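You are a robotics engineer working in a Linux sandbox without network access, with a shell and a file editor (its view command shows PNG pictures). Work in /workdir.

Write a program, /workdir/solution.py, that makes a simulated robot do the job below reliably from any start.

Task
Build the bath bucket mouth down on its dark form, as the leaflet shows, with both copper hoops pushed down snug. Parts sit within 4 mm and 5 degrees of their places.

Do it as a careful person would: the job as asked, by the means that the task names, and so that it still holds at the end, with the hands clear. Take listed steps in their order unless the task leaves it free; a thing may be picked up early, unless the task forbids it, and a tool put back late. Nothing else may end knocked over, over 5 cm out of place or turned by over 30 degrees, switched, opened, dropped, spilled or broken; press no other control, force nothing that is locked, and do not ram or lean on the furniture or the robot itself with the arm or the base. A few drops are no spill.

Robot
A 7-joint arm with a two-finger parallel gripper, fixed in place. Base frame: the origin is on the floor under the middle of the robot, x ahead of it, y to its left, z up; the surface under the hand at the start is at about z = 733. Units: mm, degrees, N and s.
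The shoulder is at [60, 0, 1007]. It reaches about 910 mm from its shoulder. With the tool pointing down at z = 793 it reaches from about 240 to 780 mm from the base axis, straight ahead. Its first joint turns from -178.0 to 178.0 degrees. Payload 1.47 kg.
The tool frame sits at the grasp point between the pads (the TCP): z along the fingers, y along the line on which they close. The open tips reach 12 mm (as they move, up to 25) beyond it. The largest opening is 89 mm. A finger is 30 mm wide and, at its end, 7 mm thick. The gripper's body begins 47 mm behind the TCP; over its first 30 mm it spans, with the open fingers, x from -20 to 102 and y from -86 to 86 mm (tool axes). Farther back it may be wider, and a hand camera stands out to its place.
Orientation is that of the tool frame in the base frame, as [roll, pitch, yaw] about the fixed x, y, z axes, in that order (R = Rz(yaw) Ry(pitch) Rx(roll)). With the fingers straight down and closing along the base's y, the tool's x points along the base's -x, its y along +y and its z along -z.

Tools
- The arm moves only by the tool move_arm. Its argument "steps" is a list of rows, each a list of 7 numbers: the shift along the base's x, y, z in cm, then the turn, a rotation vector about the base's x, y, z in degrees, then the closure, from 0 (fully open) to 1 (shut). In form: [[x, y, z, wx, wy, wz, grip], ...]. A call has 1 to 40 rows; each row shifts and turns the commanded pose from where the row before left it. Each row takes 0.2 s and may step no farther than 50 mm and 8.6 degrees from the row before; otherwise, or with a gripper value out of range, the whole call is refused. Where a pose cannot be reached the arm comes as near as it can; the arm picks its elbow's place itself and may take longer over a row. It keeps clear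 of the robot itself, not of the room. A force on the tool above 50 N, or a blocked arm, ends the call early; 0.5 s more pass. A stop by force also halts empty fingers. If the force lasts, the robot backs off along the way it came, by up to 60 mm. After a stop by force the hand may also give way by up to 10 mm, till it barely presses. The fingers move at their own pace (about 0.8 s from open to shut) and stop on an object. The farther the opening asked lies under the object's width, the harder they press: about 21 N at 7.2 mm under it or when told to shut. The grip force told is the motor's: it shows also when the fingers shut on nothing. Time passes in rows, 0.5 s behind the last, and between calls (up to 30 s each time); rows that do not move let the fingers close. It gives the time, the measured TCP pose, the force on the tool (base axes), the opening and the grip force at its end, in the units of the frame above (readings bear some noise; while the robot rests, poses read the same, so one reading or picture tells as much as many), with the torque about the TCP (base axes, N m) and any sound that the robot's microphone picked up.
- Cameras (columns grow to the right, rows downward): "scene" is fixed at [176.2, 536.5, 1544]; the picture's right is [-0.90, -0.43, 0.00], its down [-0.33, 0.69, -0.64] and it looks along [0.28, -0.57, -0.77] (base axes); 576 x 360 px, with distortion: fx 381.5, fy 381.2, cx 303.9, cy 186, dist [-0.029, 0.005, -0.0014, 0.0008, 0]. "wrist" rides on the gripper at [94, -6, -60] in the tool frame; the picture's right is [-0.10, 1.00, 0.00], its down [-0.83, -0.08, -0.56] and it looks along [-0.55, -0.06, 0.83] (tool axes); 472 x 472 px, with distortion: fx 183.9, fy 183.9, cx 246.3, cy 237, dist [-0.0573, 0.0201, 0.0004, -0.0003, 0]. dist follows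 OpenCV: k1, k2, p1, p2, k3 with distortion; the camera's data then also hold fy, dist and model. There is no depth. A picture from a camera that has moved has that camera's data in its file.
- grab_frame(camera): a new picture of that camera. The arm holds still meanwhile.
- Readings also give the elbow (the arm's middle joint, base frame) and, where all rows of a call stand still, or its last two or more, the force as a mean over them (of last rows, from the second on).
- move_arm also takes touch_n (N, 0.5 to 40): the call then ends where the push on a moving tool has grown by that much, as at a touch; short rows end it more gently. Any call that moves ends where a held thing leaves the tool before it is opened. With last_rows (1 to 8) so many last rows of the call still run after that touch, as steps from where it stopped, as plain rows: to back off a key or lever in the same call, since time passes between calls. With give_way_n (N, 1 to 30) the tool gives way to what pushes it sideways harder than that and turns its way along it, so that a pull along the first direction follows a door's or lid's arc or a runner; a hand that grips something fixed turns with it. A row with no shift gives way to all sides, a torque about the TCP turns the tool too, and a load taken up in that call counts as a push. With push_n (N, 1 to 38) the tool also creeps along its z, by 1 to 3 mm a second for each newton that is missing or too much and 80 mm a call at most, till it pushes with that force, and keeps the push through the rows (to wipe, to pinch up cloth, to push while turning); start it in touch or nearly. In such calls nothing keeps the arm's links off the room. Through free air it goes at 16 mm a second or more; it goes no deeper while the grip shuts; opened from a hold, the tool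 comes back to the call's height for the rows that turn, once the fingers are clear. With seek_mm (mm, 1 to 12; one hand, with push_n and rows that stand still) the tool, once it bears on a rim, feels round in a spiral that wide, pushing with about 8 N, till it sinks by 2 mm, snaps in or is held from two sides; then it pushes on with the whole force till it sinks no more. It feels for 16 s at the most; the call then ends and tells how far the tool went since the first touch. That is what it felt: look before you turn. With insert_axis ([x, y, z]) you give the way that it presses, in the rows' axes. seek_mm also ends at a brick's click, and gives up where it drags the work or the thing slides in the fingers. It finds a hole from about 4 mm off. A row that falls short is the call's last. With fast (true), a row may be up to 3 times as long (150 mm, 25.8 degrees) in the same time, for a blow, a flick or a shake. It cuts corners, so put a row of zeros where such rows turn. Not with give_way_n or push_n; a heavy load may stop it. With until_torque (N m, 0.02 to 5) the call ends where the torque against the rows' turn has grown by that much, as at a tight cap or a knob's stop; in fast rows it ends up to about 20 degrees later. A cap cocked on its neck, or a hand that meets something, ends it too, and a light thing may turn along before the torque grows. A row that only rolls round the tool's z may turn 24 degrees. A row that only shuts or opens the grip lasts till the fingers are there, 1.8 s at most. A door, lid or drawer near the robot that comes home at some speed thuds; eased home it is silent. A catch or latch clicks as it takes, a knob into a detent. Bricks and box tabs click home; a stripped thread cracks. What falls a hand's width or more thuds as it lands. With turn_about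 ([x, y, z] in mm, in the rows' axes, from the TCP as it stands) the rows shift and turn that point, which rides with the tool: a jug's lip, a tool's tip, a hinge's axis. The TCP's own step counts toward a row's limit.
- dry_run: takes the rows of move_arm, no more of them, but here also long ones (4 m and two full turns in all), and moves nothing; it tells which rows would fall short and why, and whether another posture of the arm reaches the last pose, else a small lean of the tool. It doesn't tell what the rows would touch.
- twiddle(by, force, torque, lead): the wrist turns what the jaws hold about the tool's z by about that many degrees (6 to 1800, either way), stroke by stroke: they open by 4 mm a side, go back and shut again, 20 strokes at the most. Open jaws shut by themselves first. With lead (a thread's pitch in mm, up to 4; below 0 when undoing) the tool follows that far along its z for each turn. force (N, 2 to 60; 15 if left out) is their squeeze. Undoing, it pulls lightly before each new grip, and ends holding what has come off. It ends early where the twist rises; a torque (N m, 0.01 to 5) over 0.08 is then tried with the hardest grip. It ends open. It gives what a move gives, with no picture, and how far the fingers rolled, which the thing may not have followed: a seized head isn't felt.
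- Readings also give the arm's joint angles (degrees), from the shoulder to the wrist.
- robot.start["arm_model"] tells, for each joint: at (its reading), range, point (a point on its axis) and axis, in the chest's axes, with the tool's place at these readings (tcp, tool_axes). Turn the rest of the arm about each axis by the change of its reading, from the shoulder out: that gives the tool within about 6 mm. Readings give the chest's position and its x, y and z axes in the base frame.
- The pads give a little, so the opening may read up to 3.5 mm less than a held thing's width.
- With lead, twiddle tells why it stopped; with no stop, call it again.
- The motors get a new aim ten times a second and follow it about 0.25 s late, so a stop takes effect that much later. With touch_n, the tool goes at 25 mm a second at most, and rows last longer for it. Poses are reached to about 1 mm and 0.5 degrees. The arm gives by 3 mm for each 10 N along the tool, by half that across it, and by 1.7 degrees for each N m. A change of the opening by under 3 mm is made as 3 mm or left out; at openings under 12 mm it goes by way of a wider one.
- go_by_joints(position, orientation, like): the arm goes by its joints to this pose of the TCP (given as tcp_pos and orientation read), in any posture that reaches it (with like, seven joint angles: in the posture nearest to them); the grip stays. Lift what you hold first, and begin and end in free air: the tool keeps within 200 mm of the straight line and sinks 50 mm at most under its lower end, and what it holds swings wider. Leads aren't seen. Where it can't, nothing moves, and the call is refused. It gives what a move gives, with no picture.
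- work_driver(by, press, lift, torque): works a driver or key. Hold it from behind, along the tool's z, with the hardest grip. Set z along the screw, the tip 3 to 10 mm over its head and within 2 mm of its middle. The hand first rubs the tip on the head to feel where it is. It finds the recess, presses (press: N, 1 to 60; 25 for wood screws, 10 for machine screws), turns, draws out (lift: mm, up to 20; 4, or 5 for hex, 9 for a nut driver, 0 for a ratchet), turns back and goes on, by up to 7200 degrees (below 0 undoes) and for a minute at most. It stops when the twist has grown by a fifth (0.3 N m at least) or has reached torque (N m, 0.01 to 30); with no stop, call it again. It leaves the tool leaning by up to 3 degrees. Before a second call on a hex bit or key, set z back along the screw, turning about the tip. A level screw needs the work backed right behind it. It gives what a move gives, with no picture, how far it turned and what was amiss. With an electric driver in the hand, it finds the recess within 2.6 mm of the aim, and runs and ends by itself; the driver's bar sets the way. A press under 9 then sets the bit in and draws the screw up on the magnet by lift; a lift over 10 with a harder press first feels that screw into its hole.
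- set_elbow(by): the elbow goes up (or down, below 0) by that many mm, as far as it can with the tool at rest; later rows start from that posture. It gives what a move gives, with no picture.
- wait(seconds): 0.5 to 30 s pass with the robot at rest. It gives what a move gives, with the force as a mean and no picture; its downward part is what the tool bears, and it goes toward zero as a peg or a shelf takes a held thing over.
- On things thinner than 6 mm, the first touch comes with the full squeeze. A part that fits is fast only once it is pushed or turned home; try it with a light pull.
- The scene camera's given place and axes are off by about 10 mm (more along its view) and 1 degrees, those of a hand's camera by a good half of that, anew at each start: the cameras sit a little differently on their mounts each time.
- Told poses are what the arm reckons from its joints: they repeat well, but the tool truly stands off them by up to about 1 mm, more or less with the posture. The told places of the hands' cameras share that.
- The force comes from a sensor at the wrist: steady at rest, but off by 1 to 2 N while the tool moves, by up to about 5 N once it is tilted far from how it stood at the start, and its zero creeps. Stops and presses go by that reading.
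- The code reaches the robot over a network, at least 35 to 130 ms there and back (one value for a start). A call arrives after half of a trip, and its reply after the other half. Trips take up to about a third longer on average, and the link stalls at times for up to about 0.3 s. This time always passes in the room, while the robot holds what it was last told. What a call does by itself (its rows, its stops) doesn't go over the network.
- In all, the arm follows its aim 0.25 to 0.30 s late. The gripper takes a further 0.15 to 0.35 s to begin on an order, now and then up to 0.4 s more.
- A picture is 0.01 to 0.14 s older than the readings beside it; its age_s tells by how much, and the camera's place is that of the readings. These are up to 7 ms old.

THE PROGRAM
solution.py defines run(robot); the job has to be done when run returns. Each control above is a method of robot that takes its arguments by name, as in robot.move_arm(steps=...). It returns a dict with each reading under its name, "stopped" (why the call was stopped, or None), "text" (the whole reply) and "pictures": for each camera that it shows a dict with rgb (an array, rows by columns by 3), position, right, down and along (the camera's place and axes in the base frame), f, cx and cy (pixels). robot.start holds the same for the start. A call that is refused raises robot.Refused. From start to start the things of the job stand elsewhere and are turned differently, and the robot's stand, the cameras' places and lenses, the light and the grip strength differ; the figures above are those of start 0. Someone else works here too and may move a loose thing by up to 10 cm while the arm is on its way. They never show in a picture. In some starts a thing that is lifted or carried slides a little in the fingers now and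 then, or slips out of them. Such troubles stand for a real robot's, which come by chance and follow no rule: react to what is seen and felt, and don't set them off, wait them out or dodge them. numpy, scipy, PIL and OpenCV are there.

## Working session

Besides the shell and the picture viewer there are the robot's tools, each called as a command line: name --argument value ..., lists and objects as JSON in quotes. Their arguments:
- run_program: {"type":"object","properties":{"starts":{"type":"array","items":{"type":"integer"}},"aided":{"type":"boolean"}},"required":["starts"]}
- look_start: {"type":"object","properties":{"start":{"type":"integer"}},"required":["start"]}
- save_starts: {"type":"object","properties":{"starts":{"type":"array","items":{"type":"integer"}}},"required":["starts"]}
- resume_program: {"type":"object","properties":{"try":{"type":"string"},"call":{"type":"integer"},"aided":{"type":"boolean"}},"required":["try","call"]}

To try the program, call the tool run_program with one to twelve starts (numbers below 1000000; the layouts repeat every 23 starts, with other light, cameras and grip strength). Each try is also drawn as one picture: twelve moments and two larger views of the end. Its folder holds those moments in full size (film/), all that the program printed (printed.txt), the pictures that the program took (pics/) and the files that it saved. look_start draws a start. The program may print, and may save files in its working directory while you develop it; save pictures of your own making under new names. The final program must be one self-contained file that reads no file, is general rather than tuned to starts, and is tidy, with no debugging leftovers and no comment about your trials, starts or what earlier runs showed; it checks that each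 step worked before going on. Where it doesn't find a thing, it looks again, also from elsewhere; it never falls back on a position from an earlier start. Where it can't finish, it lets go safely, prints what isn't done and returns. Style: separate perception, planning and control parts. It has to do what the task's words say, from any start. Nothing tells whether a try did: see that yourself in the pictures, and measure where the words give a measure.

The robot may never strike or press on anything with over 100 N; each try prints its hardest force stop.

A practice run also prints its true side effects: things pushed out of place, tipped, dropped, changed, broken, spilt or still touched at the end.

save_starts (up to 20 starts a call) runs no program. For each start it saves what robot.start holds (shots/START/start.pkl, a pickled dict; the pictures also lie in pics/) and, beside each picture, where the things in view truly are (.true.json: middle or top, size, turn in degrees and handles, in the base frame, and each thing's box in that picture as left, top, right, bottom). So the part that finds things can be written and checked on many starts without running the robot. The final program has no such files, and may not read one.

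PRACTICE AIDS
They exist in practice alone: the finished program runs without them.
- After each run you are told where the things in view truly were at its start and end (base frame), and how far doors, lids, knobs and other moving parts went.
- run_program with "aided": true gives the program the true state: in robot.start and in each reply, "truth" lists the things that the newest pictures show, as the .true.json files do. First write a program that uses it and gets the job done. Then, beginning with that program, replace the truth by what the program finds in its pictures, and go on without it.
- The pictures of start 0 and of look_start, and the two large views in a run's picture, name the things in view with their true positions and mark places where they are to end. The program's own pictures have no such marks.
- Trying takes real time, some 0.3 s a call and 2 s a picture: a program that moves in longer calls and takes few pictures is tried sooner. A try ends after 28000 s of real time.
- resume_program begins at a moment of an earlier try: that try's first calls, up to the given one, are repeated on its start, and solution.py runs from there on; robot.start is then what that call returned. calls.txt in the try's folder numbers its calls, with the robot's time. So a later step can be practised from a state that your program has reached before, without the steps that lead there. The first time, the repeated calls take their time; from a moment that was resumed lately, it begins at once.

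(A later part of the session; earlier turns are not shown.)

```bash
cd /workdir && cat src/00_base.py src/10_shapes.py src/20_kit.py src/30_view.py
```

```text
"""Builds a stave bucket mouth down on its form: bottom, twelve staves, two hoops.

Lengths are in mm, angles in degrees and forces in N. A pose is a 4 x 4 matrix in the base frame.
"""
import collections
import functools
import itertools

import cv2
import numpy as np
from scipy import ndimage
from scipy.spatial import ConvexHull
from scipy.spatial.transform import Rotation

# ======================================================================================
# Geometry
# ======================================================================================

UP = np.array([0.0, 0.0, 1.0])


class Trouble(Exception):
    """A step did not work out."""


def unit(v):
    v = np.asarray(v, float)
    return v / np.maximum(np.linalg.norm(v, axis=-1, keepdims=True), 1e-12)


def wrap(angle, period=360.0):
    return (angle + period / 2) % period - period / 2


def heading(v):
    return float(np.degrees(np.arctan2(v[1], v[0])))


def level(angle):
    """The horizontal unit vector(s) with this heading."""
    a = np.radians(angle)
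    return np.stack([np.cos(a), np.sin(a), np.zeros_like(a)], -1)


def angle_between(a, b):
    return float(np.degrees(np.arccos(np.clip(unit(a) @ unit(b), -1, 1))))


def shift(x, y, z):
    pose = np.eye(4)
    pose[:3, 3] = x, y, z
    return pose


def turn(x, y, z):
    """The rotation by this rotation vector."""
    pose = np.eye(4)
    pose[:3, :3] = cv2.Rodrigues(np.radians([x, y, z]))[0]
    return pose


def inverse(pose):
    out = np.eye(4)
    out[:3, :3] = pose[:3, :3].T
    out[:3, 3] = -pose[:3, 3] @ pose[:3, :3]
    return out


def apply(pose, points):
    return np.asarray(points, float) @ pose[:3, :3].T + pose[:3, 3]


def frame(origin, z, x=None, y=None):
    """The pose with this z axis, and its x or y axis as near as can be to the given one."""
    z = unit(z)
    y = unit(np.cross(z, x if y is None else np.cross(y, z)))
    pose = np.eye(4)
    pose[:3] = np.column_stack([np.cross(y, z), y, z, origin])
    return pose


def difference(a, b):
    """The shift and the rotation vector, in base axes, that take pose a to pose b."""
    spin = Rotation.from_matrix(b[:3, :3] @ a[:3, :3].T).as_rotvec(degrees=True)
    return b[:3, 3] - a[:3, 3], spin


def moved(pose, offset, spin=(0, 0, 0)):
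    """The pose shifted, and turned about its own origin, in base axes."""
    out = turn(*spin) @ pose
    out[:3, 3] = pose[:3, 3] + offset
    return out


def between(a, b, step, step_angle):
    """Evenly spaced poses on the straight way from a (left out) to b."""
    offset, spin = difference(a, b)
    count = int(np.ceil(max(np.linalg.norm(offset) / step, np.linalg.norm(spin) / step_angle, 1)))
    return [moved(a, offset * k / count, spin * k / count) for k in range(1, count + 1)]


def pose_of(reading):
    pose = shift(*reading["tcp_pos"])
    pose[:3, :3] = Rotation.from_euler("xyz", reading["orientation"], degrees=True).as_matrix()
    return pose


class Hull:
    """A convex body."""

    def __init__(self, corners):
        self.corners = np.asarray(corners, float)
        self.planes = np.unique(np.round(ConvexHull(self.corners).equations, 4), axis=0)
        self.centre = (self.corners.min(0) + self.corners.max(0)) / 2
        self.radius = np.linalg.norm(self.corners - self.centre, axis=1).max()

    def distance(self, points):
        """How far each point is outside, at the least; below 0 inside."""
        return (points @ self.planes[:, :3].T + self.planes[:, 3]).max(-1)

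    def hides(self, eye, points, margin):
        """Whether the body, grown by the margin, lies between the eye and each point."""
        start = self.planes[:, :3] @ eye + self.planes[:, 3] - margin
        slope = (points - eye) @ self.planes[:, :3].T + 1e-9
        cross = -start / slope
        return np.where(slope < 0, cross, 0).max(1, initial=0) < np.where(slope > 0, cross, 1).min(1, initial=1)


class Shape:
    """Convex bodies, and points along their edges.

    An edge point is four vectors: its place, the stretch of edge that it stands for, and the
    normals of the two faces that meet there.
    """

    def __init__(self, hulls, edges):
        self.hulls, self.edges = hulls, edges
        self.corners = np.vstack([hull.corners for hull in hulls])
        self.centre = (self.corners.min(0) + self.corners.max(0)) / 2
        self.radius = np.linalg.norm(self.corners - self.centre, axis=1).max()

    def __add__(self, other):
        return Shape(self.hulls + other.hulls, np.concatenate([self.edges, other.edges]))


def loft_edges(lower, upper, spacing):
    """The edge points of the body between two like polygons that run counter-clockwise."""
    sides = unit(np.cross(np.roll(lower, -1, 0) - lower, upper - lower))
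    lid = unit(np.cross(upper[1] - upper[0], upper[-1] - upper[0]))
    lid *= np.sign(lid @ (upper[0] - lower[0]))
    edges = []
    for k in range(len(lower)):
        for a, b, face in ((lower[k - 1], lower[k], -lid), (upper[k - 1], upper[k], lid),
                           (lower[k], upper[k], sides[k])):
            count = max(1, round(np.linalg.norm(b - a) / spacing))
            edges += [(a + (b - a) * (i + 0.5) / count, (b - a) / count, sides[k - 1], face)
                      for i in range(count)]
    return np.array(edges)


def loft(lower, upper, spacing=4.0):
    return Shape([Hull(np.vstack([lower, upper]))], loft_edges(lower, upper, spacing))


def box(xs, ys, zs, spacing=4.0):
    lower, upper = (np.array([(xs[0], ys[0], z), (xs[1], ys[0], z), (xs[1], ys[1], z),
                              (xs[0], ys[1], z)], float) for z in zs)
    return loft(lower, upper, spacing)


def circle(radius, z, count=120):
    return radius * level(np.arange(count) * 360 / count) + z * UP


def dodecagon(apothem, z):
    return apothem / np.cos(np.radians(15)) * level(15 + 30 * np.arange(12)) + z * UP


def ring(inner, outer, zs):
    """A ring with these (lower, upper) radii and heights."""
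    inside, outside = ([circle(r, z) for r, z in zip(radii, zs)] for radii in (inner, outer))
    edges = [loft_edges(*outside, 20), loft_edges(inside[0][::-1], inside[1][::-1], 20)]
    hulls = [Hull([rim[i] for rim in inside + outside for i in (k - 5, k)]) for k in range(0, 120, 5)]
    return Shape(hulls, np.concatenate(edges))


class Thing:
    """A shape at a pose."""

    def __init__(self, shape, pose):
        self.shape, self.pose = shape, pose
        self.centre = apply(pose, shape.centre)

    @property
    def corners(self):
        return apply(self.pose, self.shape.corners)

    def moved(self, offset, spin=(0, 0, 0)):
        return Thing(self.shape, moved(self.pose, offset, spin))

    def distance(self, points, limit=30.0):
        """How far each point is from the thing, up to the limit."""
        out = np.full(len(points), float(limit))
        near = np.flatnonzero(((points - self.centre) ** 2).sum(1) < (self.shape.radius + limit) ** 2)
        if len(near):
            local = apply(inverse(self.pose), points[near])
            inside = ((local > self.shape.corners.min(0) - limit)
                      & (local < self.shape.corners.max(0) + limit)).all(1)
            if inside.any():
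                gaps = [hull.distance(local[inside]) for hull in self.shape.hulls]
                out[near[inside]] = np.min(gaps, 0, initial=limit)
        return out

    def may_hide(self, eye, other):
        ray, towards = other.centre - eye, self.centre - eye
        aside = towards - ray * min(max(towards @ ray / (ray @ ray), 0), 1)
        return aside @ aside < (self.shape.radius + other.shape.radius) ** 2

    def hides(self, eye, points, margin=0.0):
        """Whether the thing lies between the eye and each point."""
        out = np.zeros(len(points), bool)
        back = inverse(self.pose)
        eye, points = apply(back, eye), apply(back, points)
        rays = unit(points - eye)
        for hull in self.shape.hulls:
            towards = hull.centre - eye
            near = towards @ towards - (rays @ towards) ** 2 < (hull.radius + margin) ** 2
            if near.any():
                out[near] |= hull.hides(eye, points[near], margin)
        return out


# ======================================================================================
# The kit and the hand
# ======================================================================================

STAVES = 12
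LEAN = 4.95


class Kit:
    """The shapes of the kit, which are known up to one common scale.

    The board's frame lies under the form's middle, with x towards the racks. A stave's frame lies
    in its middle, with x out of its round face and z along that face to the narrow end.
    """

    def __init__(self, scale):
        s = self.scale = scale
        self.floor, self.lip, self.deck, self.rim = s * np.array([11.4, 20.0, 84.7, 111.4])
        self.board_thickness, self.slot_height = 8.5 * s, 18.5 * s
        self.stave_thickness, self.stave_length = 10.3 * s, 100.4 * s
        self.bottom_apothem, self.bottom_thickness = 77.1 * s, 9.5 * s
        self.hoop_radii, self.hoop_wall, self.hoop_height = s * np.array([94.35, 90.1]), 1.4 * s, 15.3 * s
        self.slots = [s * np.array([104.6, side * (166.7 + 38.06 * k), 0])
                      for side in (-1, 1) for k in range(6)]
        self.stand = s * np.array([-57.0, 261.7, 0])

        self.board = box(*s * np.array([(-180.7, 142.6), (-390.1, 390.1), (-8.5, 0)]), spacing=10)
        self.form = (loft(s * dodecagon(84.6, 11.4), s * dodecagon(78.25, 84.7))
                     + loft(s * circle(112.3, 0, 60), s * circle(112.3, 11.4, 60), spacing=8)
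                     + ring(*s * np.array([(96.4, 96.4), (106.6, 106.6), (11.4, 20.0)])))
        self.slot = self.wall_pair(26.2, 6.65, 14.15, 18.5)
        self.stand_walls = self.wall_pair(47.4, 5.3, 12.8, 27.0)
        self.bottom = loft(s * dodecagon(77.1, -4.75), s * dodecagon(77.1, 4.75))
        self.stave = loft(self.stave_end(-50), self.stave_end(50))
        self.hoops = [self.hoop(radius) for radius in self.hoop_radii]

        self.places = {"the bottom": Thing(self.bottom, shift(0, 0, self.deck + self.bottom_thickness / 2))}
        self.places.update({f"stave {number + 1}": Thing(self.stave, self.seat(number)) for number in range(STAVES)})
        self.places["the large hoop"] = Thing(self.hoops[0], shift(0, 0, 40.0 * s))
        self.places["the small hoop"] = Thing(self.hoops[1], shift(0, 0, 88.0 * s))

    def wall_pair(self, half_length, inner, outer, height):
        walls = [box(*self.scale * np.array([(-half_length, half_length), ys, (0, height)]), spacing=7)
                 for ys in ((inner, outer), (-outer, -inner))]
        return walls[0] + walls[1]

    def stave_end(self, z):
        flat = 79.3 - z * np.tan(np.radians(LEAN))
        half = flat * np.tan(np.radians(15))
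        outline = np.vstack([(flat, -half, 0), (flat + 10.3) * level(np.linspace(-15, 15, 7)), (flat, half, 0)])
        return self.scale * apply(turn(0, LEAN, 0), outline + (-84.45, 0, z))

    def hoop(self, radius):
        zs = np.array([-0.5, 0.5]) * self.hoop_height
        radii = radius - zs * np.tan(np.radians(LEAN))
        return ring(radii - self.hoop_wall / 2, radii + self.hoop_wall / 2, zs)

    def stave_width(self, z):
        return 46.4 * self.scale - 0.0447 * z

    def outer_radius(self, height):
        """The finished bucket's radius at this height over the board."""
        return 95.0 * self.scale - (height - self.floor) * np.tan(np.radians(LEAN))

    def seat(self, number):
        """Where this stave belongs, in the board's frame; the leaflet starts in front."""
        return (turn(0, 0, 180 + 360 / STAVES * number) @ shift(86.0 * self.scale, 0, 61.4 * self.scale)
                @ turn(0, -LEAN, 0))

    def in_slot(self, slot, side, lean=6.0):
        """A stave that stands in this slot with its round face to the left (1) or right (-1)."""
        return shift(*slot) @ turn(0, 0, 90 * side) @ turn(0, -lean, 0) @ shift(0, 0, self.stave_length / 2)

    def fixtures(self, board):
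        """The board with all that is fixed to it."""
        return ([Thing(self.board, board), Thing(self.form, board),
                 Thing(self.stand_walls, board @ shift(*self.stand))]
                + [Thing(self.slot, board @ shift(*slot)) for slot in self.slots])


def fingertip(gap):
    """How far the tips reach beyond the TCP at this opening."""
    return float(np.sqrt(55.0 ** 2 - (gap / 2 - 9) ** 2) - 30)


def hand_boxes(gap):
    """The gripper at this opening, as (x, y, z) ranges in the tool's frame."""
    tip, pad = fingertip(gap), gap / 2
    finger = [((-15, 15), (pad, pad + 7), (tip - 12, tip)),
              ((-16, 16), (pad, pad + 13), (tip - 42, tip - 12)),
              ((-16, 16), (pad * 0.7, pad + 20), (tip - 56, tip - 42)),
              ((-16, 16), (pad * 0.4, pad + 33), (tip - 64, tip - 56)),
              ((-16, 16), (0, 52 + 0.78 * pad), (-85, tip - 64))]
    mirrored = [(xs, (-ys[1], -ys[0]), zs) for xs, ys, zs in finger]
    return finger + mirrored + [((-28, 28), (-51, 51), (-82, -46)), ((-60, 38), (-51, 51), (-175, -82))]


# ======================================================================================
# Perception: pictures, and shapes fitted to their edges
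# ======================================================================================


def sample(image, pixels):
    """The image's values at these pixels, however they are arranged."""
    flat = pixels.reshape(-1, 2)
    table = np.zeros((len(flat) // 512 + 1, 512, 2), np.float32)
    table.reshape(-1, 2)[:len(flat)] = flat
    values = cv2.remap(image, table, None, cv2.INTER_LINEAR, borderMode=cv2.BORDER_REPLICATE)
    return values.reshape(-1, *image.shape[2:])[:len(flat)].reshape(pixels.shape[:-1] + image.shape[2:])


class View:
    """A picture with its camera, which sits at `mount` on the `carrier`.

    All pictures of one camera share the same mount array, so a calibration corrects them all.
    """

    def __init__(self, picture, carrier, mount, tool, gap):
        self.rgb, self.carrier, self.mount = picture["rgb"], carrier, mount
        self.focal = np.array([picture["f"], picture.get("fy", picture["f"])])
        self.middle = np.array([picture["cx"], picture["cy"]])
        self.lens = np.array(picture.get("dist", np.zeros(5)), float)
        self.size = np.array(self.rgb.shape[1::-1])
        opponents = np.float32([[0.33, 0.34, 0.33], [1, -1, 0], [0.4, 0.4, -0.8]])
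        self.colour = cv2.GaussianBlur(self.rgb.astype(np.float32) @ opponents.T, (0, 0), 0.6)
        self.free = np.ones(self.rgb.shape[:2], np.uint8)
        for ranges in hand_boxes(gap):
            corners = apply(tool, list(itertools.product(*ranges)))
            cv2.fillConvexPoly(self.free, cv2.convexHull(np.int32(self.project(corners))), 0)
        self.free = cv2.erode(self.free, np.ones((9, 9), np.uint8), borderValue=0)

    @property
    def pose(self):
        return self.carrier @ self.mount

    @property
    def eye(self):
        return self.pose[:3, 3]

    def project(self, points):
        x, y, depth = np.moveaxis(apply(inverse(self.pose), points), -1, 0)
        depth = np.maximum(depth, 0.4 * np.sqrt(x * x + y * y) + 1e-6)
        x, y = x / depth, y / depth
        k1, k2, p1, p2, k3 = self.lens
        r = np.minimum(x * x + y * y, 1.2 * ((self.size / 2 / self.focal) ** 2).sum())
        gain = 1 + r * (k1 + r * (k2 + r * k3)) + 2 * (p1 * y + p2 * x)
        return self.middle + self.focal * np.stack([x * gain + p2 * r, y * gain + p1 * r], -1)

    def rays(self, pixels):
        plain = (np.reshape(pixels, (-1, 1, 2)) - self.middle) / self.focal
        plain = cv2.undistortPointsIter(plain, np.eye(3), self.lens, None, None, (3, 30, 1e-6))[:, 0]
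        return (unit(np.c_[plain, np.ones(len(plain))]) @ self.pose[:3, :3].T).reshape(*np.shape(pixels)[:-1], 3)

    def shows(self, pixels):
        at = np.clip(pixels + 0.5, 0, self.size - 1).astype(int)
        return self.free[at[..., 1], at[..., 0]] > 0

    def redness(self, points):
        """How much redder than green the picture is at these points, on average."""
        pixels = self.project(points)
        red, green, _ = np.log(sample(self.rgb, pixels[self.shows(pixels)]) + 8.0).T
        return (red - green).sum() / max(len(red), 1)

    def edge_map(self):
        """Per pixel: how near a clear edge is (0 to 1), and the unit vector across that edge."""
        smooth = cv2.GaussianBlur(self.colour, (0, 0), 0.6)
        dx, dy = (cv2.Scharr(smooth, -1, *order, scale=1 / 32) for order in ((1, 0), (0, 1)))
        xx, xy, yy = (dx * dx).sum(2), (dx * dy).sum(2), (dy * dy).sum(2)
        strength, angle = np.hypot(xx - yy, 2 * xy) ** 0.5, np.arctan2(2 * xy, xx - yy) / 2
        across = np.stack([np.cos(angle), np.sin(angle)], -1)
        grid = np.indices(angle.shape)[::-1].transpose(1, 2, 0)
        crest = strength >= np.maximum(sample(strength, grid + across), sample(strength, grid - across))
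        gap, nearest = ndimage.distance_transform_edt(~crest | (strength < 2.5), return_indices=True)
        strength, across = strength[tuple(nearest)], across[tuple(nearest)]
        nearness = np.exp(-gap ** 2 / 4.5) * strength ** 2 / (strength ** 2 + 16)
        return np.dstack([nearness, across]).astype(np.float32)

    def edge_support(self, starts, ends, count, others=()):
        """For points along straight edges: how well the picture bears them out, and if it shows them."""
        shares = ((np.arange(count) + 0.5) / count)[:, None]
        points = starts[..., None, :] + shares * (ends - starts)[..., None, :]
        pixels = self.project(points)
        shown = self.shows(pixels)
        for other in others:
            shown[shown] = ~other.hides(self.eye, points[shown], 1.5)
        at = pixels[shown].round().astype(int)
        found = self.edge_map[at[:, 1], at[:, 0]]
        along = np.broadcast_to(unit(pixels[..., -1:, :] - pixels[..., :1, :]), pixels.shape)[shown]
        support = np.zeros(shown.shape)
        support[shown] = found[:, 0] * np.exp(-(found[:, 1:] * along).sum(1) ** 2 / 0.08)
        return support, shown


def visible_edges(view, thing, others):
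    """The edge points of the thing that the view should show, and their stretches."""
    eye = view.eye
    places, stretches, first, second = thing.shape.edges.transpose(1, 0, 2)
    sight = unit(apply(inverse(thing.pose), eye) - places)
    a, b = (sight * first).sum(1), (sight * second).sum(1)
    crease = ((first * second).sum(1) < 0.7) & (np.minimum(a, b) > 0.15)
    chosen = np.flatnonzero((a * b < 0) | crease)
    points = apply(thing.pose, places[chosen] + 3 * sight[chosen])
    keep = view.shows(view.project(points))
    for other in others:
        if keep.any() and other.may_hide(eye, thing):
            keep[keep] = ~other.hides(eye, points[keep])
    return apply(thing.pose, places[chosen[keep]]), stretches[chosen[keep]] @ thing.pose[:3, :3].T


class EdgeMatch:
    """The steps in colour that the views show near the edges of some things.

    Per edge point: `gains` tells how its image moves across the edge as it moves (pixels per mm),
    `offsets` (pixels) and `strengths` describe the three strongest steps within reach.
    """

    def __init__(self, views, things, others, reach):
        parts = []
        for number, view in enumerate(views):
            points, stretches = map(np.vstack, zip(*(visible_edges(view, thing, others) for thing in things)))
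            parts.append((np.full(len(points), number), points, *self.look_across(view, points, stretches, reach)))
        self.numbers, self.points, self.gains, self.offsets, self.strengths, self.weights = map(
            np.concatenate, zip(*parts))

    @staticmethod
    def look_across(view, points, stretches, reach):
        pixels = view.project(points[:, None] + np.vstack([np.zeros(3), 0.1 * np.eye(3)]))
        motion = (pixels[:, 1:] - pixels[:, :1]) * 10
        along = np.einsum("nk,nkj->nj", stretches, motion)
        across = unit(along[:, ::-1] * [1, -1])
        steps = np.arange(-reach - 1.5, reach + 1.6, 0.5)
        line = pixels[:, :1] + steps[:, None] * across[:, None]
        profile = sum(sample(view.colour, line + share * along[:, None]) for share in (-0.33, 0, 0.33)) / 3
        slope = np.linalg.norm(profile[:, 4:] - profile[:, :-4], axis=2) / 2
        before, here, after = slope[:, :-2], slope[:, 1:-1], slope[:, 2:]
        peak = (here >= before) & (here > after)
        offset = steps[3:-3] + peak * 0.25 * (after - before) / np.maximum(2 * here - before - after, 1e-3)
        best = np.argsort(-here * peak, axis=1)[:, :3]
        return (np.einsum("nkj,nj->nk", motion, across), np.take_along_axis(offset, best, 1),
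                np.take_along_axis(here * peak, best, 1), np.minimum(np.linalg.norm(along, axis=1), 6) / 4)

    def agreement(self, moves, spread):
        clarity = self.strengths ** 2 / (self.strengths ** 2 + 16)
        return clarity * np.exp(-0.5 * ((self.offsets - moves) / spread) ** 2)

    def score(self):
        """The share of the expected edges that the pictures show."""
        return float(self.weights @ self.agreement(0, 0.7).max(1) / (self.weights.sum() + 3))

    def rigid_motion(self, origin):
        """How the images move as the points shift and turn about the origin, in base axes."""
        return np.c_[self.gains, np.radians(np.cross(self.points - origin, self.gains))]

    def solve(self, jacobian, spread, stiffness, rest=0.0):
        """The change of parameters that lays the edges on the steps, held by springs to `rest`."""
        change = np.zeros(jacobian.shape[1])
        for width in spread * np.array([1.6, 1.3, 1, 1, 1]):
            pull = self.agreement((jacobian @ change)[:, None], width)
            pull *= self.weights[:, None] / (pull.sum(1, keepdims=True) + 0.2)
            change = np.linalg.solve((jacobian.T * pull.sum(1)) @ jacobian + stiffness,
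                                     jacobian.T @ (pull * self.offsets).sum(1) + stiffness @ (rest + 0 * change))
        return change


WIDE = ((14, 4), (7, 2.5), (4, 1.2), (3, 0.6), (2, 0.5))
ROUGH, FINE = WIDE[1:], WIDE[2:]
LOOSE, STEADY = (0.3,) * 6, (4.0,) * 6


def fit(views, thing, others=(), stages=FINE, stiffness=LOOSE, pivot=(0, 0, 0)):
    """The thing moved onto its edges, and its score.

    Stages are (reach, spread) in pixels. The stiffness holds the pivot back along and about the thing's axes.
    """
    pose = start = thing.pose @ shift(*pivot)
    axes, back = np.kron(np.eye(2), pose[:3, :3]), inverse(shift(*pivot))
    for reach, spread in stages:
        match = EdgeMatch(views, [Thing(thing.shape, pose @ back)], others, reach)
        change = match.solve(match.rigid_motion(pose[:3, 3]), spread, axes * stiffness @ axes.T,
                             np.concatenate(difference(pose, start)))
        pose = moved(pose, change[:3], change[3:])
    found = Thing(thing.shape, pose @ back)
    return found, EdgeMatch(views, [found], others, 2).score()
```

```bash
cd /workdir && cat src/31_board.py src/33_parts.py; cat lib.py; cat c.py p.py
```

```text
# ======================================================================================
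# Perception: the board
# ======================================================================================


def board_colours(view):
    """Masks of what looks like the cool board, the light table and the dark form."""
    red, green, blue = np.log(cv2.blur(view.rgb, (3, 3)).astype(np.float32) + 8).transpose(2, 0, 1)
    warmth, shade = red - (green + blue) / 2, np.percentile(red, 90) - red
    light, dim = shade < 0.35, (shade > 0.35) & (shade < 1.4)
    cool = warmth < np.percentile(warmth[dim], 3) + 0.13
    return dim & cool, light & ~cool, ~light & ~cool


def find_board(views, height):
    """The board's rough pose, its racks away from the robot."""
    cell = 10.0
    kit = Kit(1.0)
    axis = np.arange(-120, 121) * cell
    grid = np.stack([*np.meshgrid(axis, axis), np.full((len(axis),) * 2, height)], -1)
    maps = np.zeros((3, *grid.shape[:2]), np.float32)
    for view in views:
        for layer, mask, lift in zip(maps, board_colours(view), (0, 0, kit.deck)):
            pixels = view.project(grid + lift * UP)
            layer += (sample(mask.astype(np.float32), pixels) - 0.4) * view.shows(pixels) / len(views)
    patch = grid[73:-73, 73:-73] - (height + 1) * UP
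    radius = np.hypot(patch[..., 0], patch[..., 1])
    in_reach = np.hypot(grid[..., 0], grid[..., 1]) < 800
    found = []
    for yaw in np.arange(0, 360, 2.5):
        outside = kit.board.hulls[0].distance(apply(turn(0, 0, -yaw), patch))
        masks = (outside < 0) & (radius > 112), (outside > 0) & (outside < 40), 3.0 * (radius < 80)
        score = sum(cv2.filter2D(layer, -1, np.float32(mask), borderType=cv2.BORDER_CONSTANT)
                    for layer, mask in zip(maps, masks)) * in_reach * (grid @ level(yaw) > 0)
        at = np.unravel_index(score.argmax(), score.shape)
        found.append((score[at] / sum(mask.sum() for mask in masks), yaw, at))
    _, yaw, at = max(found)
    return shift(*grid[at]) @ turn(0, 0, yaw)


def calibrate(views, board):
    """Fits the board's pose, the kit's scale and, in place, the camera's mount to the views."""
    kit, mount = Kit(1.0), views[0].mount
    for reach, spread in ((20, 8), (14, 5), (9, 3), (6, 1.8), (4, 1), (3, 0.6), (2, 0.45), (2, 0.45)):
        things = kit.fixtures(board)[:2 if spread > 1 else None]
        match = EdgeMatch(views, things, things[1:2], reach)
        if spread > 2:
            match.strengths *= match.strengths > 0.6 * match.strengths[:, :1]
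        jacobian = np.zeros((len(match.points), 11))
        jacobian[:, :4] = match.rigid_motion(board[:3, 3])[:, [0, 1, 2, 5]]
        jacobian[:, 4] = ((match.points - board[:3, 3]) * match.gains).sum(1) / 100
        for number, view in enumerate(views):
            own = match.numbers == number
            jacobian[own, 5:] = -match.rigid_motion(view.eye)[own] @ np.kron(np.eye(2), view.pose[:3, :3])
        change = match.solve(jacobian, spread, np.diag([1] * 5 + [3] * 3 + [100] * 3) * spread)
        board = moved(board, change[:3], change[3] * UP)
        kit = Kit(kit.scale * (1 + change[4] / 100))
        mount[:] = mount @ shift(*change[5:8]) @ turn(*change[8:])
    return kit, board, match.score()


# ======================================================================================
# Perception: the parts
# ======================================================================================

LEAFLET_WIDTH = 440.0


def nearest_views(views, point, count=7):
    showing = [view for view in views if view.shows(view.project(point))] or views
    return sorted(showing, key=lambda view: np.linalg.norm(view.eye - point))[:count]


def separation(a, b, limit=10.0):
    """The room between two things, up to the limit; below 0 where they overlap."""
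    if np.linalg.norm(a.centre - b.centre) > a.shape.radius + b.shape.radius + limit:
        return limit
    return min(p.distance(apply(q.pose, np.vstack([q.shape.edges[:, 0], q.shape.hulls[0].centre])), limit).min()
               for p, q in ((a, b), (b, a)))


def swing_outline(views, line, outline, centres, covers=()):
    """Swings a flat outline round a line, from each of these centres (along it, away from it).

    Gives the best support that the views lend it, and its frame there: x along the line.
    """
    base = frame(line.mean(0), line[1] - line[0], x=(0.3, 0.5, 0.8))
    along, away = base[:3, 2], level(np.arange(0, 360, 4.0)) @ base[:3, :3].T
    flat = np.add(outline, np.reshape(centres, (-1, 1, 1, 2)))
    corners = base[:3, 3] + flat[..., :1] * along + flat[..., 1:] * away[:, None]
    covers = [thing for thing in covers if thing.distance(line, 40.0).min() < 40]
    support, shown = line_support(nearest_views(views, base[:3, 3]), corners, np.roll(corners, 1, 2), 3, covers)
    score = np.sqrt(support.sum(0) / (shown.sum(0) + 1)).mean(-1)
    k, n = np.unravel_index(score.argmax(), score.shape)
    return score[k, n], frame(corners[k, n].mean(0), np.cross(along, away[n]), x=along)


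def stave_guesses(views, lines, kit, covers):
    """Scored poses of staves that have one of the lines as an edge."""
    half_length, half_width = kit.stave_length / 2, 22.0 * kit.scale
    oblong = np.array([(-1, -1), (1, -1), (1, 1), (-1, 1)]) * (half_length, half_width)
    for line in lines:
        half, ways = np.linalg.norm(line[1] - line[0]) / 2, []
        if 14 < half < half_length + 8:
            ways.append((0, oblong, [(sign * (half_length - half), half_width + more)
                                     for sign in (-1, 1) for more in (-1, 1)]))
        if 14 < half < half_width + 5:
            ways.append((1, oblong[:, ::-1], [(aside, half_length) for aside in (-3, 0, 3)]))
        for long_axis, outline, centres in ways:
            score, pose = swing_outline(views, line, outline, centres, covers)
            yield score, frame(pose[:3, 3] - 3 * abs(pose[2, 2]) * UP, pose[:3, long_axis], x=pose[:3, 2])


def bottom_guesses(views, lines, kit):
    outline = dodecagon(kit.bottom_apothem, 0)[:, :2]
    for line in lines:
        if 28 < np.linalg.norm(line[1] - line[0]) < 50:
            yield swing_outline(views, line, outline, [(0, kit.bottom_apothem)])


def hoop_guesses(lines, kit):
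    """Scored poses of level circles that many of the lines are chords of."""
    radius, chords = kit.hoop_radii.mean(), (lines[:, 1] - lines[:, 0]) * (1, 1, 0)
    lengths = np.minimum(np.linalg.norm(chords, axis=1, keepdims=True), radius)
    inward = np.cross(UP, unit(chords)) * np.sqrt(radius ** 2 - lengths ** 2 / 12)
    centres = np.vstack([lines.mean(1) + inward, lines.mean(1) - inward])
    sectors = np.degrees(np.arctan2(*np.vstack([inward, -inward]).T[:2])) // 10
    for centre in centres:
        near = np.linalg.norm((centres - centre) * (1, 1, 0.5), axis=1) < 9
        yield len(set(sectors[near])) / 36, shift(*centres[near].mean(0) - 3 * UP)


def best_guesses(guesses, least, count, apart):
    """The best poses that differ from each other."""
    chosen = []
    for score, pose in sorted(guesses, key=lambda guess: -guess[0]):
        if score > least and all(np.linalg.norm(pose[:3, 3] - other[:3, 3]) > apart for other in chosen):
            chosen.append(pose)
    return chosen[:count]


def best_fit(views, things, others, stages=ROUGH):
    """The best fit from these starts, and its score, which is the lower the more it cuts into others."""
    views, fits = nearest_views(views, things[0].centre), []
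    for thing in things:
        found, score = fit(views, thing, others, stages)
        overlap = -min([separation(found, other, 0.0) + 1.5 for other in others] + [0])
        fits.append((found, score - 0.03 * min(overlap, 4)))
    return max(fits, key=lambda entry: entry[1])


def turned_over(stave):
    """The stave in the four ways in which it may fill its place."""
    return [Thing(stave.shape, stave.pose @ turn(*spin)) for spin in np.vstack([np.zeros(3), 180 * np.eye(3)])]


def fit_stave(views, stave, others):
    """The best fit of a stave near this pose, whichever way round it lies, and its score."""
    stave, score = best_fit(views, turned_over(stave), others)
    for _ in range(3):
        nearby = [Thing(stave.shape, stave.pose @ change) for sign in (-1, 1) for change in (
            shift(3 * sign, 0, 0), shift(0, 3 * sign, 0), shift(0, 0, 4 * sign), turn(0, 0, 9 * sign),
            turn(0, 4 * sign, 0))]
        rival, better = best_fit(views, turned_over(stave)[1:] + nearby, others, FINE)
        if better < score + 0.01:
            return (rival, better) if better > score else (stave, score)
        stave, score = rival, better
    return stave, score


def copper_bonus(views, part):
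    """Tells the poses of a hoop apart by colour, where edges alone would be misled."""
    wall = apply(part.pose, [hull.centre for hull in part.shape.hulls])
    return np.mean([view.redness(wall) for view in views]) if len(wall) > 1 else 0.0


def fit_load(view, load):
    """A held part as the view shows it, in the tool's frame, and its score. It may have slid or sagged."""
    tool, pads, chance = view.carrier, shift(0, 0, 18), np.random.default_rng(0)
    across, pivot = load.pose[1, :3] ** 2, (inverse(load.pose) @ pads)[:3, 3]
    stiffness = 0.3 + 8 * np.r_[across, 1 - across[:2], across[0]]
    down, sag = unit(-tool[2, :3] * (1, 0, 1) + (0, 0, 0.1)), 0.15 * np.cross(tool[2, :3], load.centre - pads[:3, 3])
    fits = []
    for size in np.linspace(0, 1, 60):
        slide = size * (chance.uniform(0, 12) * down + chance.normal(0, (3, 0, 3)))
        spin = size * chance.normal(0, (0, 10, 0)) + chance.uniform(0, size > 0) * sag
        start = Thing(load.shape, tool @ shift(*slide) @ pads @ turn(*spin) @ inverse(pads) @ load.pose)
        found, score = fit([view], start, (), WIDE if len(fits) % 2 else ROUGH, stiffness, pivot)
        held = Thing(load.shape, inverse(tool) @ found.pose)
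        change = sum(map(np.linalg.norm, difference(load.pose, held.pose)))
        fits.append((score + copper_bonus([view], found) - min(0.01 * change, 0.08), held, score))
    return max(fits, key=lambda entry: entry[0])[1:]


def find_leaflet(lines, board, table):
    """The leaning sheet behind the board, as a wedge; None if the lines show none."""
    local = apply(inverse(board), lines)
    lines = lines[(local[..., 0].min(1) > 150) & (lines[..., 2].min(1) > table + 25)]
    lengths = np.linalg.norm(lines[:, 1] - lines[:, 0], axis=1)
    found = [(800, None, None)]
    for line in lines[(lengths > 50) & (np.abs(lines[:, 1, 2] - lines[:, 0, 2]) < 4)][:40]:
        back = np.cross(line[1] - line[0], UP)
        for lean in range(10, 46, 2):
            sheet = frame(line.mean(0), UP, x=back * (back @ board[:3, 0])) @ turn(0, lean, 0)
            on = np.abs(apply(inverse(sheet), lines)[..., 0]).max(1) < 4
            found.append((lengths[on].sum(), sheet, lines[on]))
    _, sheet, lines = max(found, key=lambda entry: entry[0])
    if sheet is None:
        return None
    ends = apply(inverse(sheet), lines)[..., 1].ravel()
    ends = max((ends[(ends >= first) & (ends < first + LEAFLET_WIDTH)] for first in ends), key=len)
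    ys = np.percentile(ends, (0.5, 99.5)) + (-8, 8)
    foot = (table - sheet[2, 3]) / sheet[2, 2]
    return Thing(box((-2, 80), ys, (foot, foot + 0.75 * (ys[1] - ys[0])), spacing=8), sheet)


def find_basket(lines, scores, table):
    """The basket, from the corner that two sides of its rim make; None if the lines show none."""
    lengths = np.linalg.norm(lines[:, 1] - lines[:, 0], axis=1)
    keep = (lines[..., 2].min(1) > table + 45) & (np.ptp(lines[..., 2], axis=1) < 12) & (lengths > 55)
    lines, weights = lines[keep], (lengths * scores ** 2)[keep]
    found = [(25, None, None)]
    for a, b in itertools.permutations(lines[:40], 2):
        u, v = unit((a[1] - a[0]) * (1, 1, 0)), unit((b[1] - b[0]) * (1, 1, 0))
        corner = a.mean(0) + u * (u @ (b.mean(0) - a.mean(0)))
        rim = frame(corner, UP, x=a.mean(0) - corner)
        if abs(u @ v) < 0.1 and (b.mean(0) - corner) @ rim[:3, 1] > 0:
            local = apply(inverse(rim), lines)
            arms = [((np.abs(local[..., 1 - k]) < 8) & (np.abs(local[..., k] - 150) < 160)
                     & (np.abs(local[..., 2]) < 10)).all(1) for k in (0, 1)]
            if min(arm.sum() for arm in arms) > 0:
                rim = rim @ shift(*(np.average(local[arms[1 - k], :, k].mean(1), weights=weights[arms[1 - k]])
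                                    for k in (0, 1)), local[arms[0] | arms[1], :, 2].mean())
                found.append((2 * np.sqrt(weights[arms[0]].sum() * weights[arms[1]].sum()), rim, rim[2, 3] - table))
    _, rim, height = max(found, key=lambda entry: entry[0])
    if rim is None:
        return None
    outline = np.array([(-3, 10, 0), (10, -3, 0), (325, -3, 0), (325, 325, 0), (-3, 325, 0)])
    return Thing(loft(outline - height * UP, outline + 3 * UP, spacing=6), rim)


class Bench:
    """What is known of the things on the table. Parts are loose until they are built in."""

    def __init__(self, kit, board):
        self.kit, self.board = kit, board
        self.table_height = board[2, 3] - kit.board_thickness
        table = box((-900, 900), (-900, 900), (-200, -kit.board_thickness), spacing=100)
        self.fixtures = [Thing(table, board)] + kit.fixtures(board)
        self.leaflet = self.basket = None
        self.built, self.loose = {}, []
        self.places = {name: Thing(part.shape, board @ part.pose) for name, part in kit.places.items()}

    def others(self, *parts):
        things = self.fixtures + [self.leaflet, self.basket] + list(self.built.values()) + self.loose
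        return [thing for thing in things if thing and thing not in parts]

    def loose_of(self, shape):
        return [part for part in self.loose if part.shape is shape]

    def is_racked(self, stave):
        foot = apply(inverse(self.board) @ stave.pose, (0, 0, -self.kit.stave_length / 2))
        return stave.pose[2, 2] > 0.97 and np.linalg.norm(foot - self.kit.slots, axis=1).min() < 8

    def is_over_table(self, point):
        """Whether the point lies among the things that are known to stand on the table."""
        corners = np.vstack([thing.corners for thing in (self.fixtures[1], self.leaflet, self.basket) if thing])
        return cv2.pointPolygonTest(cv2.convexHull(np.float32(corners[:, :2])), tuple(point[:2]), True) > -20

    def may_rest(self, part, slack=4.5):
        """Whether the part would touch something there, and be inside nothing."""
        gap = min(separation(part, other) for other in self.others(part, self.basket, self.leaflet))
        return abs(gap) < slack and all(thing.distance(part.centre[None]) > least
                                        for thing, least in ((self.leaflet, 12), (self.basket, 0)) if thing)

    def is_inside_others(self, stave):
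        core = apply(stave.pose, list(itertools.product([0], (-15, 0, 15), range(-42, 43, 14))))
        return sum((other.distance(core) < 0).sum() for other in self.others(stave)) > 1

    def resting(self, part):
        """The part, raised out of the table or the board if it seems to be sunk into them."""
        sunk = [-min(separation(part.moved(lift * UP), other) for other in self.fixtures[:2]) for lift in (0, 1)]
        return part.moved(np.clip(sunk[0], 0, 3) * (sunk[0] - sunk[1] > 0.8) * UP)

    def settled(self, stave):
        """A lying stave as it would drop flat on the table, if nothing fixed is under it."""
        centre = np.r_[stave.centre[:2], self.table_height + self.kit.stave_thickness / 2]
        flat = Thing(stave.shape, frame(centre, stave.pose[:3, 2] * (1, 1, 0), x=stave.pose[2, 0] * UP))
        return flat if separation(flat, self.fixtures[1]) > 0 else stave

    def find_again(self, views, part, guesses=()):
        """Corrects the pose of a loose part from new views, and gives the part as it is now."""
        others = self.others(part)
        found, score = fit(views, part, others, ROUGH, STEADY)
        nearby = [part.moved(way * axis) for way in (5, -5, 11, -11) for axis in part.pose[:3, :3].T]
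        rival, better = best_fit(views, [part, *nearby, *guesses], others)
        if part.shape is self.kit.stave:
            rival, better = fit_stave(views, rival, others)
        if better > score + 0.07:
            found, score = rival, better
        if score < 0.45:
            raise Trouble("a part is not where it was")
        self.loose[self.loose.index(part)] = found = self.resting(found)
        return found

    def survey(self, views):
        """Finds all loose parts and obstacles anew."""
        kit, board, earlier, self.loose = self.kit, self.board, self.loose, []
        lines, scores = find_lines(views, self.table_height - 5, self.table_height + 185)

        def unexplained(count=400):
            return lines[apart_from(lines, self.others(), 3)][:count]

        def seen_before(*shapes):
            return [part.pose for part in earlier if part.shape in shapes]

        self.leaflet = self.leaflet or find_leaflet(lines, board, self.table_height)
        aside = apart_from(lines, self.others(), 15)
        aside &= kit.board.hulls[0].distance(apply(inverse(board), lines) * (1, 1, 0)).min(1) > 0
        self.basket = self.basket or find_basket(lines[aside], scores[aside], self.table_height)

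        if self.lacks(kit.bottom):
            poses = best_guesses(bottom_guesses(views, unexplained(), kit), 0.3, 6, 8) + seen_before(kit.bottom)
            poses += [board @ shift(*kit.stand) @ shift(x, y, kit.bottom_apothem) @ turn(90, 0, 0)
                      for x in (-10, 10) for y in (-20, 0, 20)]
            self.adopt(views, [Thing(kit.bottom, pose @ shift(0, 0, z)) for pose in poses for z in (-4, 4)], 0.5)
        poses = best_guesses(hoop_guesses(unexplained(900), kit), 0.12, 6, 30) + seen_before(*kit.hoops)
        self.adopt(views, [Thing(hoop, pose) for pose in poses for hoop in kit.hoops if self.lacks(hoop)], 0.42)
        poses = [board @ shift(x, 0, 0) @ kit.in_slot(slot, np.sign(slot[1]))
                 for slot in kit.slots for x in (-24, -12, 0, 12, 24)] + seen_before(kit.stave)
        covers = []
        for _ in range(2):
            if self.lacks(kit.stave):
                guesses = [(score, pose) for score, pose in stave_guesses(views, unexplained(), kit, covers)
                           if score > 0.4 and self.may_rest(Thing(kit.stave, pose), 11)]
                poses += best_guesses(guesses, 0.4, 40, 8)
                self.adopt(views, [Thing(kit.stave, pose) for pose in poses], 0.5)
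                poses, covers = [], self.others(*self.fixtures, self.leaflet, self.basket)

    def lacks(self, shape):
        return sum(thing.shape is shape for thing in self.others()) < (STAVES if shape is self.kit.stave else 1)

    def adopt(self, views, guesses, least):
        """Takes in the guesses that the views bear out, the surest first."""
        fits = [best_fit(views, [guess], self.others()) for guess in guesses]
        is_stave = bool(guesses) and guesses[0].shape is self.kit.stave
        if is_stave:
            poses = best_guesses([(score, part.pose) for part, score in fits], 0.28, 30, 4)
            fits = [best_fit(views, turned_over(Thing(self.kit.stave, pose)), self.others()) for pose in poses]
        for part, _ in sorted(fits, key=lambda found: -found[1]):
            twins = [other for other in self.others() if abs(other.shape.radius / part.shape.radius - 1) < 0.1
                     and np.linalg.norm(part.centre - other.centre) < 0.15 * part.shape.radius]
            if self.lacks(part.shape) and not twins:
                part, score = best_fit(views, [part], self.others())
                if is_stave and score > 0.4:
                    part, score = fit_stave(views, part, self.others())
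                if score > least and self.may_rest(part) and not (is_stave and self.is_inside_others(part)):
                    self.loose.append(self.resting(part))


import os; os.environ['OPENBLAS_NUM_THREADS']='1'
import glob,pickle,sys,time
for _f in sorted(glob.glob('/workdir/src/*.py')): exec(compile(open(_f).read(),_f,'exec'))
from truth import truth
from mont import mont
np.set_printoptions(precision=2,suppress=True,linewidth=200); cv2.setNumThreads(1)
def load_views(d,mount=None,names=None):
    L=[l for l in pickle.load(open(f'{d}/log.pkl','rb')) if l['cam']=='wrist' and (names is None or l['name'] in names)]
    if mount is None:
        m=np.mean([inverse(l['pose'])@frame(l['pic']['position'],l['pic']['along'],x=l['pic']['right']) for l in L],0); mount=frame(m[:3,3],m[:3,2],x=m[:3,0])
    return [View(l['pic'],l['pose'],mount,l['pose'],l['gap']) for l in L]
def draw(v,things,others=(),sc=2,centre=None,size=120,gamma=.8):
    x,y,w,h=0,0,*v.size
    if centre is not None:
        x,y=np.clip(v.project(np.array(centre,float))-size/2,0,v.size-size).astype(int); w=h=size
    im=cv2.resize((255*(v.rgb[y:y+h,x:x+w,::-1]/255.)**gamma).astype(np.uint8),None,fx=sc,fy=sc,interpolation=cv2.INTER_CUBIC)
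    for k,t in enumerate(things):
        for p in (v.project(visible_edges(v,t,[o for o in others if o is not t])[0])-[x,y]+.5)*sc-.5: cv2.circle(im,tuple(np.int32(np.round(p))),1,[(255,0,0),(0,160,0),(255,0,255),(0,0,255)][k%4],-1)
    return im
def survey(i):
    d=f'/workdir/runs/006_start{i}'; s,B,m=pickle.load(open(d+'/cal.pkl','rb')); return Kit(s),B,load_views(d,m)
SUR=[0,1,2,4,5,6,8,10,12,16,22]
def eul(T): return Rotation.from_matrix(T[:3,:3]).as_euler('xyz',degrees=True)
def top(bench,extra=(),sc=.75,org=(330,620),size=(560,1080)):
    im=np.full((int(size[0]*sc),int(size[1]*sc),3),30,np.uint8); Bi=inverse(bench.board)
    def pix(P): P=apply(Bi,P); return np.int32(np.c_[(org[1]-P[:,1])*sc,(org[0]-P[:,0])*sc]*16)
    for ts,c in ((bench.fixtures[1:],(110,110,110)),([t for t in (bench.leaflet,bench.basket) if t],(0,0,255)),(bench.built.values(),(0,200,0)),(bench.loose,(0,220,255)),(extra,(255,200,0))):
        for t in ts:
            for h in t.shape.hulls: cv2.polylines(im,[cv2.convexHull(pix(apply(t.pose,h.corners)))],True,c,1,cv2.LINE_AA,4)
            if t.shape is bench.kit.stave and abs(t.pose[2,2])<.9: cv2.circle(im,tuple(int(x) for x in pix(apply(t.pose,[(0,0,40)]))[0]//16),4,c,-1 if t.pose[2,0]>0 else 1)
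    return im
def report(bench,T):
    out=[]
    for t in bench.loose:
        name={bench.kit.stave:'stave',bench.kit.bottom:'bottom',bench.kit.hoops[0]:'large',bench.kit.hoops[1]:'small'}[t.shape]
        c=[x for x in T if name in x['name']]
        x=min(c,key=lambda x:np.linalg.norm(x['centre']-t.centre)) if c else dict(centre=[0,0,0],tilt=0); e=np.linalg.norm(x['centre']-t.centre)
        tl=angle_between((t.pose@turn(0,LEAN,0))[:3,2],UP)
        if name!='stave': out.append(f'{name}:{t.score:.2f}:{e:.1f}')
        elif e>3 or abs(tl-x['tilt'])>2 or t.score<.65: out.append(f'!{t.score:.2f}:{e:.1f}:{x["tilt"]}/{tl:.0f}')
    return f'{len(bench.loose_of(bench.kit.stave))}/{sum("stave" in x["name"] for x in T)} '+' '.join(out)
exec(compile(open('/workdir/dev.py').read(),'dev.py','exec'))
def state(i): return unkeep(f'/workdir/runs/{"006" if i in SUR else "014"}_start{i}/state.pkl')
def rundir(i): return f'/workdir/runs/{"006" if i in SUR else "014"}_start{i}'
def views_of(i,d): return load_views(rundir(i),d['m'])[-17:] if i not in SUR else load_views(rundir(i),d['m'])

def logged(run,lo,hi=None):
    """state and views of calls lo..hi of a run"""
    d=f'/workdir/runs/{run}'; L=pickle.load(open(d+'/log.pkl','rb')); P=sorted(glob.glob(d+'/pics/*_wrist.png'),key=lambda f:int(f.split('/')[-1].split('_')[0]))[-len(L):]
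    S=sorted(glob.glob(d+'/s_*.pkl')); st,b,pl=unkeep(([f for f in S if int(f[-8:-4])<=lo] or S[:1])[-1]); V=[]
    for l,f in zip(L,P):
        if lo<=l['call']<=(hi or lo): l['pic']['rgb']=cv2.imread(f)[...,::-1].copy(); V.append(View(l['pic'],l['pose'],st['m'],l['pose'],l['gap'])); V[-1].call=l['call']; V[-1].load=l.get('load')
    return b,pl,V
import pickle,sys,numpy as np,glob
np.set_printoptions(precision=1,suppress=True,linewidth=200)
d=glob.glob(f'/workdir/runs/{sys.argv[1]}*')[0] if '_' not in sys.argv[1] else '/workdir/runs/'+sys.argv[1].replace('_','_start')
F=pickle.load(open(d+'/full.pkl','rb'))
for i in range(int(sys.argv[2]),int(sys.argv[3])+1):
    if i not in F: continue
    n,k,*o=F[i]; k=dict(k)
    if 'steps' in k: S=np.array(k.pop('steps')); k=f'{len(S)}r {S[:,:3].sum(0)*10} {S[:,3:6].sum(0)} g{S[-1,6]:.2f} {k or ""}'
    if n=='grab_frame': print(i,'look'); continue
    if n=='go_by_joints': k=' '.join(str(np.array(v)) for v in k.values())
    print(i,n[:4],k)
    if o: o=o[0]; print('    ',*[np.array(o[a]) for a in ('tcp_pos','orientation','force','torque','joint angles')],o['finger_gap'],o['stopped'] or '', o['text'] if len(sys.argv)>4 else '')
from lib import *
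run=sys.argv[1].replace('_','_start'); ims=[]
size=int(os.environ.get('S',472)); sc=float(os.environ.get('Z',1))
for c in sys.argv[2:]:
    b,pl,V=logged(run,int(c)); v=V[0]; x,y=np.clip(v.project(apply(v.carrier,(0,0,40)))-size/2,0,472-size).astype(int)
    im=cv2.resize(v.rgb[y:y+size,x:x+size,::-1],None,fx=sc,fy=sc,interpolation=cv2.INTER_CUBIC); cv2.putText(im,c,(3,14),0,.5,(0,0,255)); ims.append(im)
n=min(len(ims),int(1500//ims[0].shape[1])); ims+=[0*ims[0]]*(-len(ims)%n)
cv2.imwrite('v/p.png',np.vstack([np.hstack(ims[i:i+n]) for i in range(0,len(ims),n)]))
```

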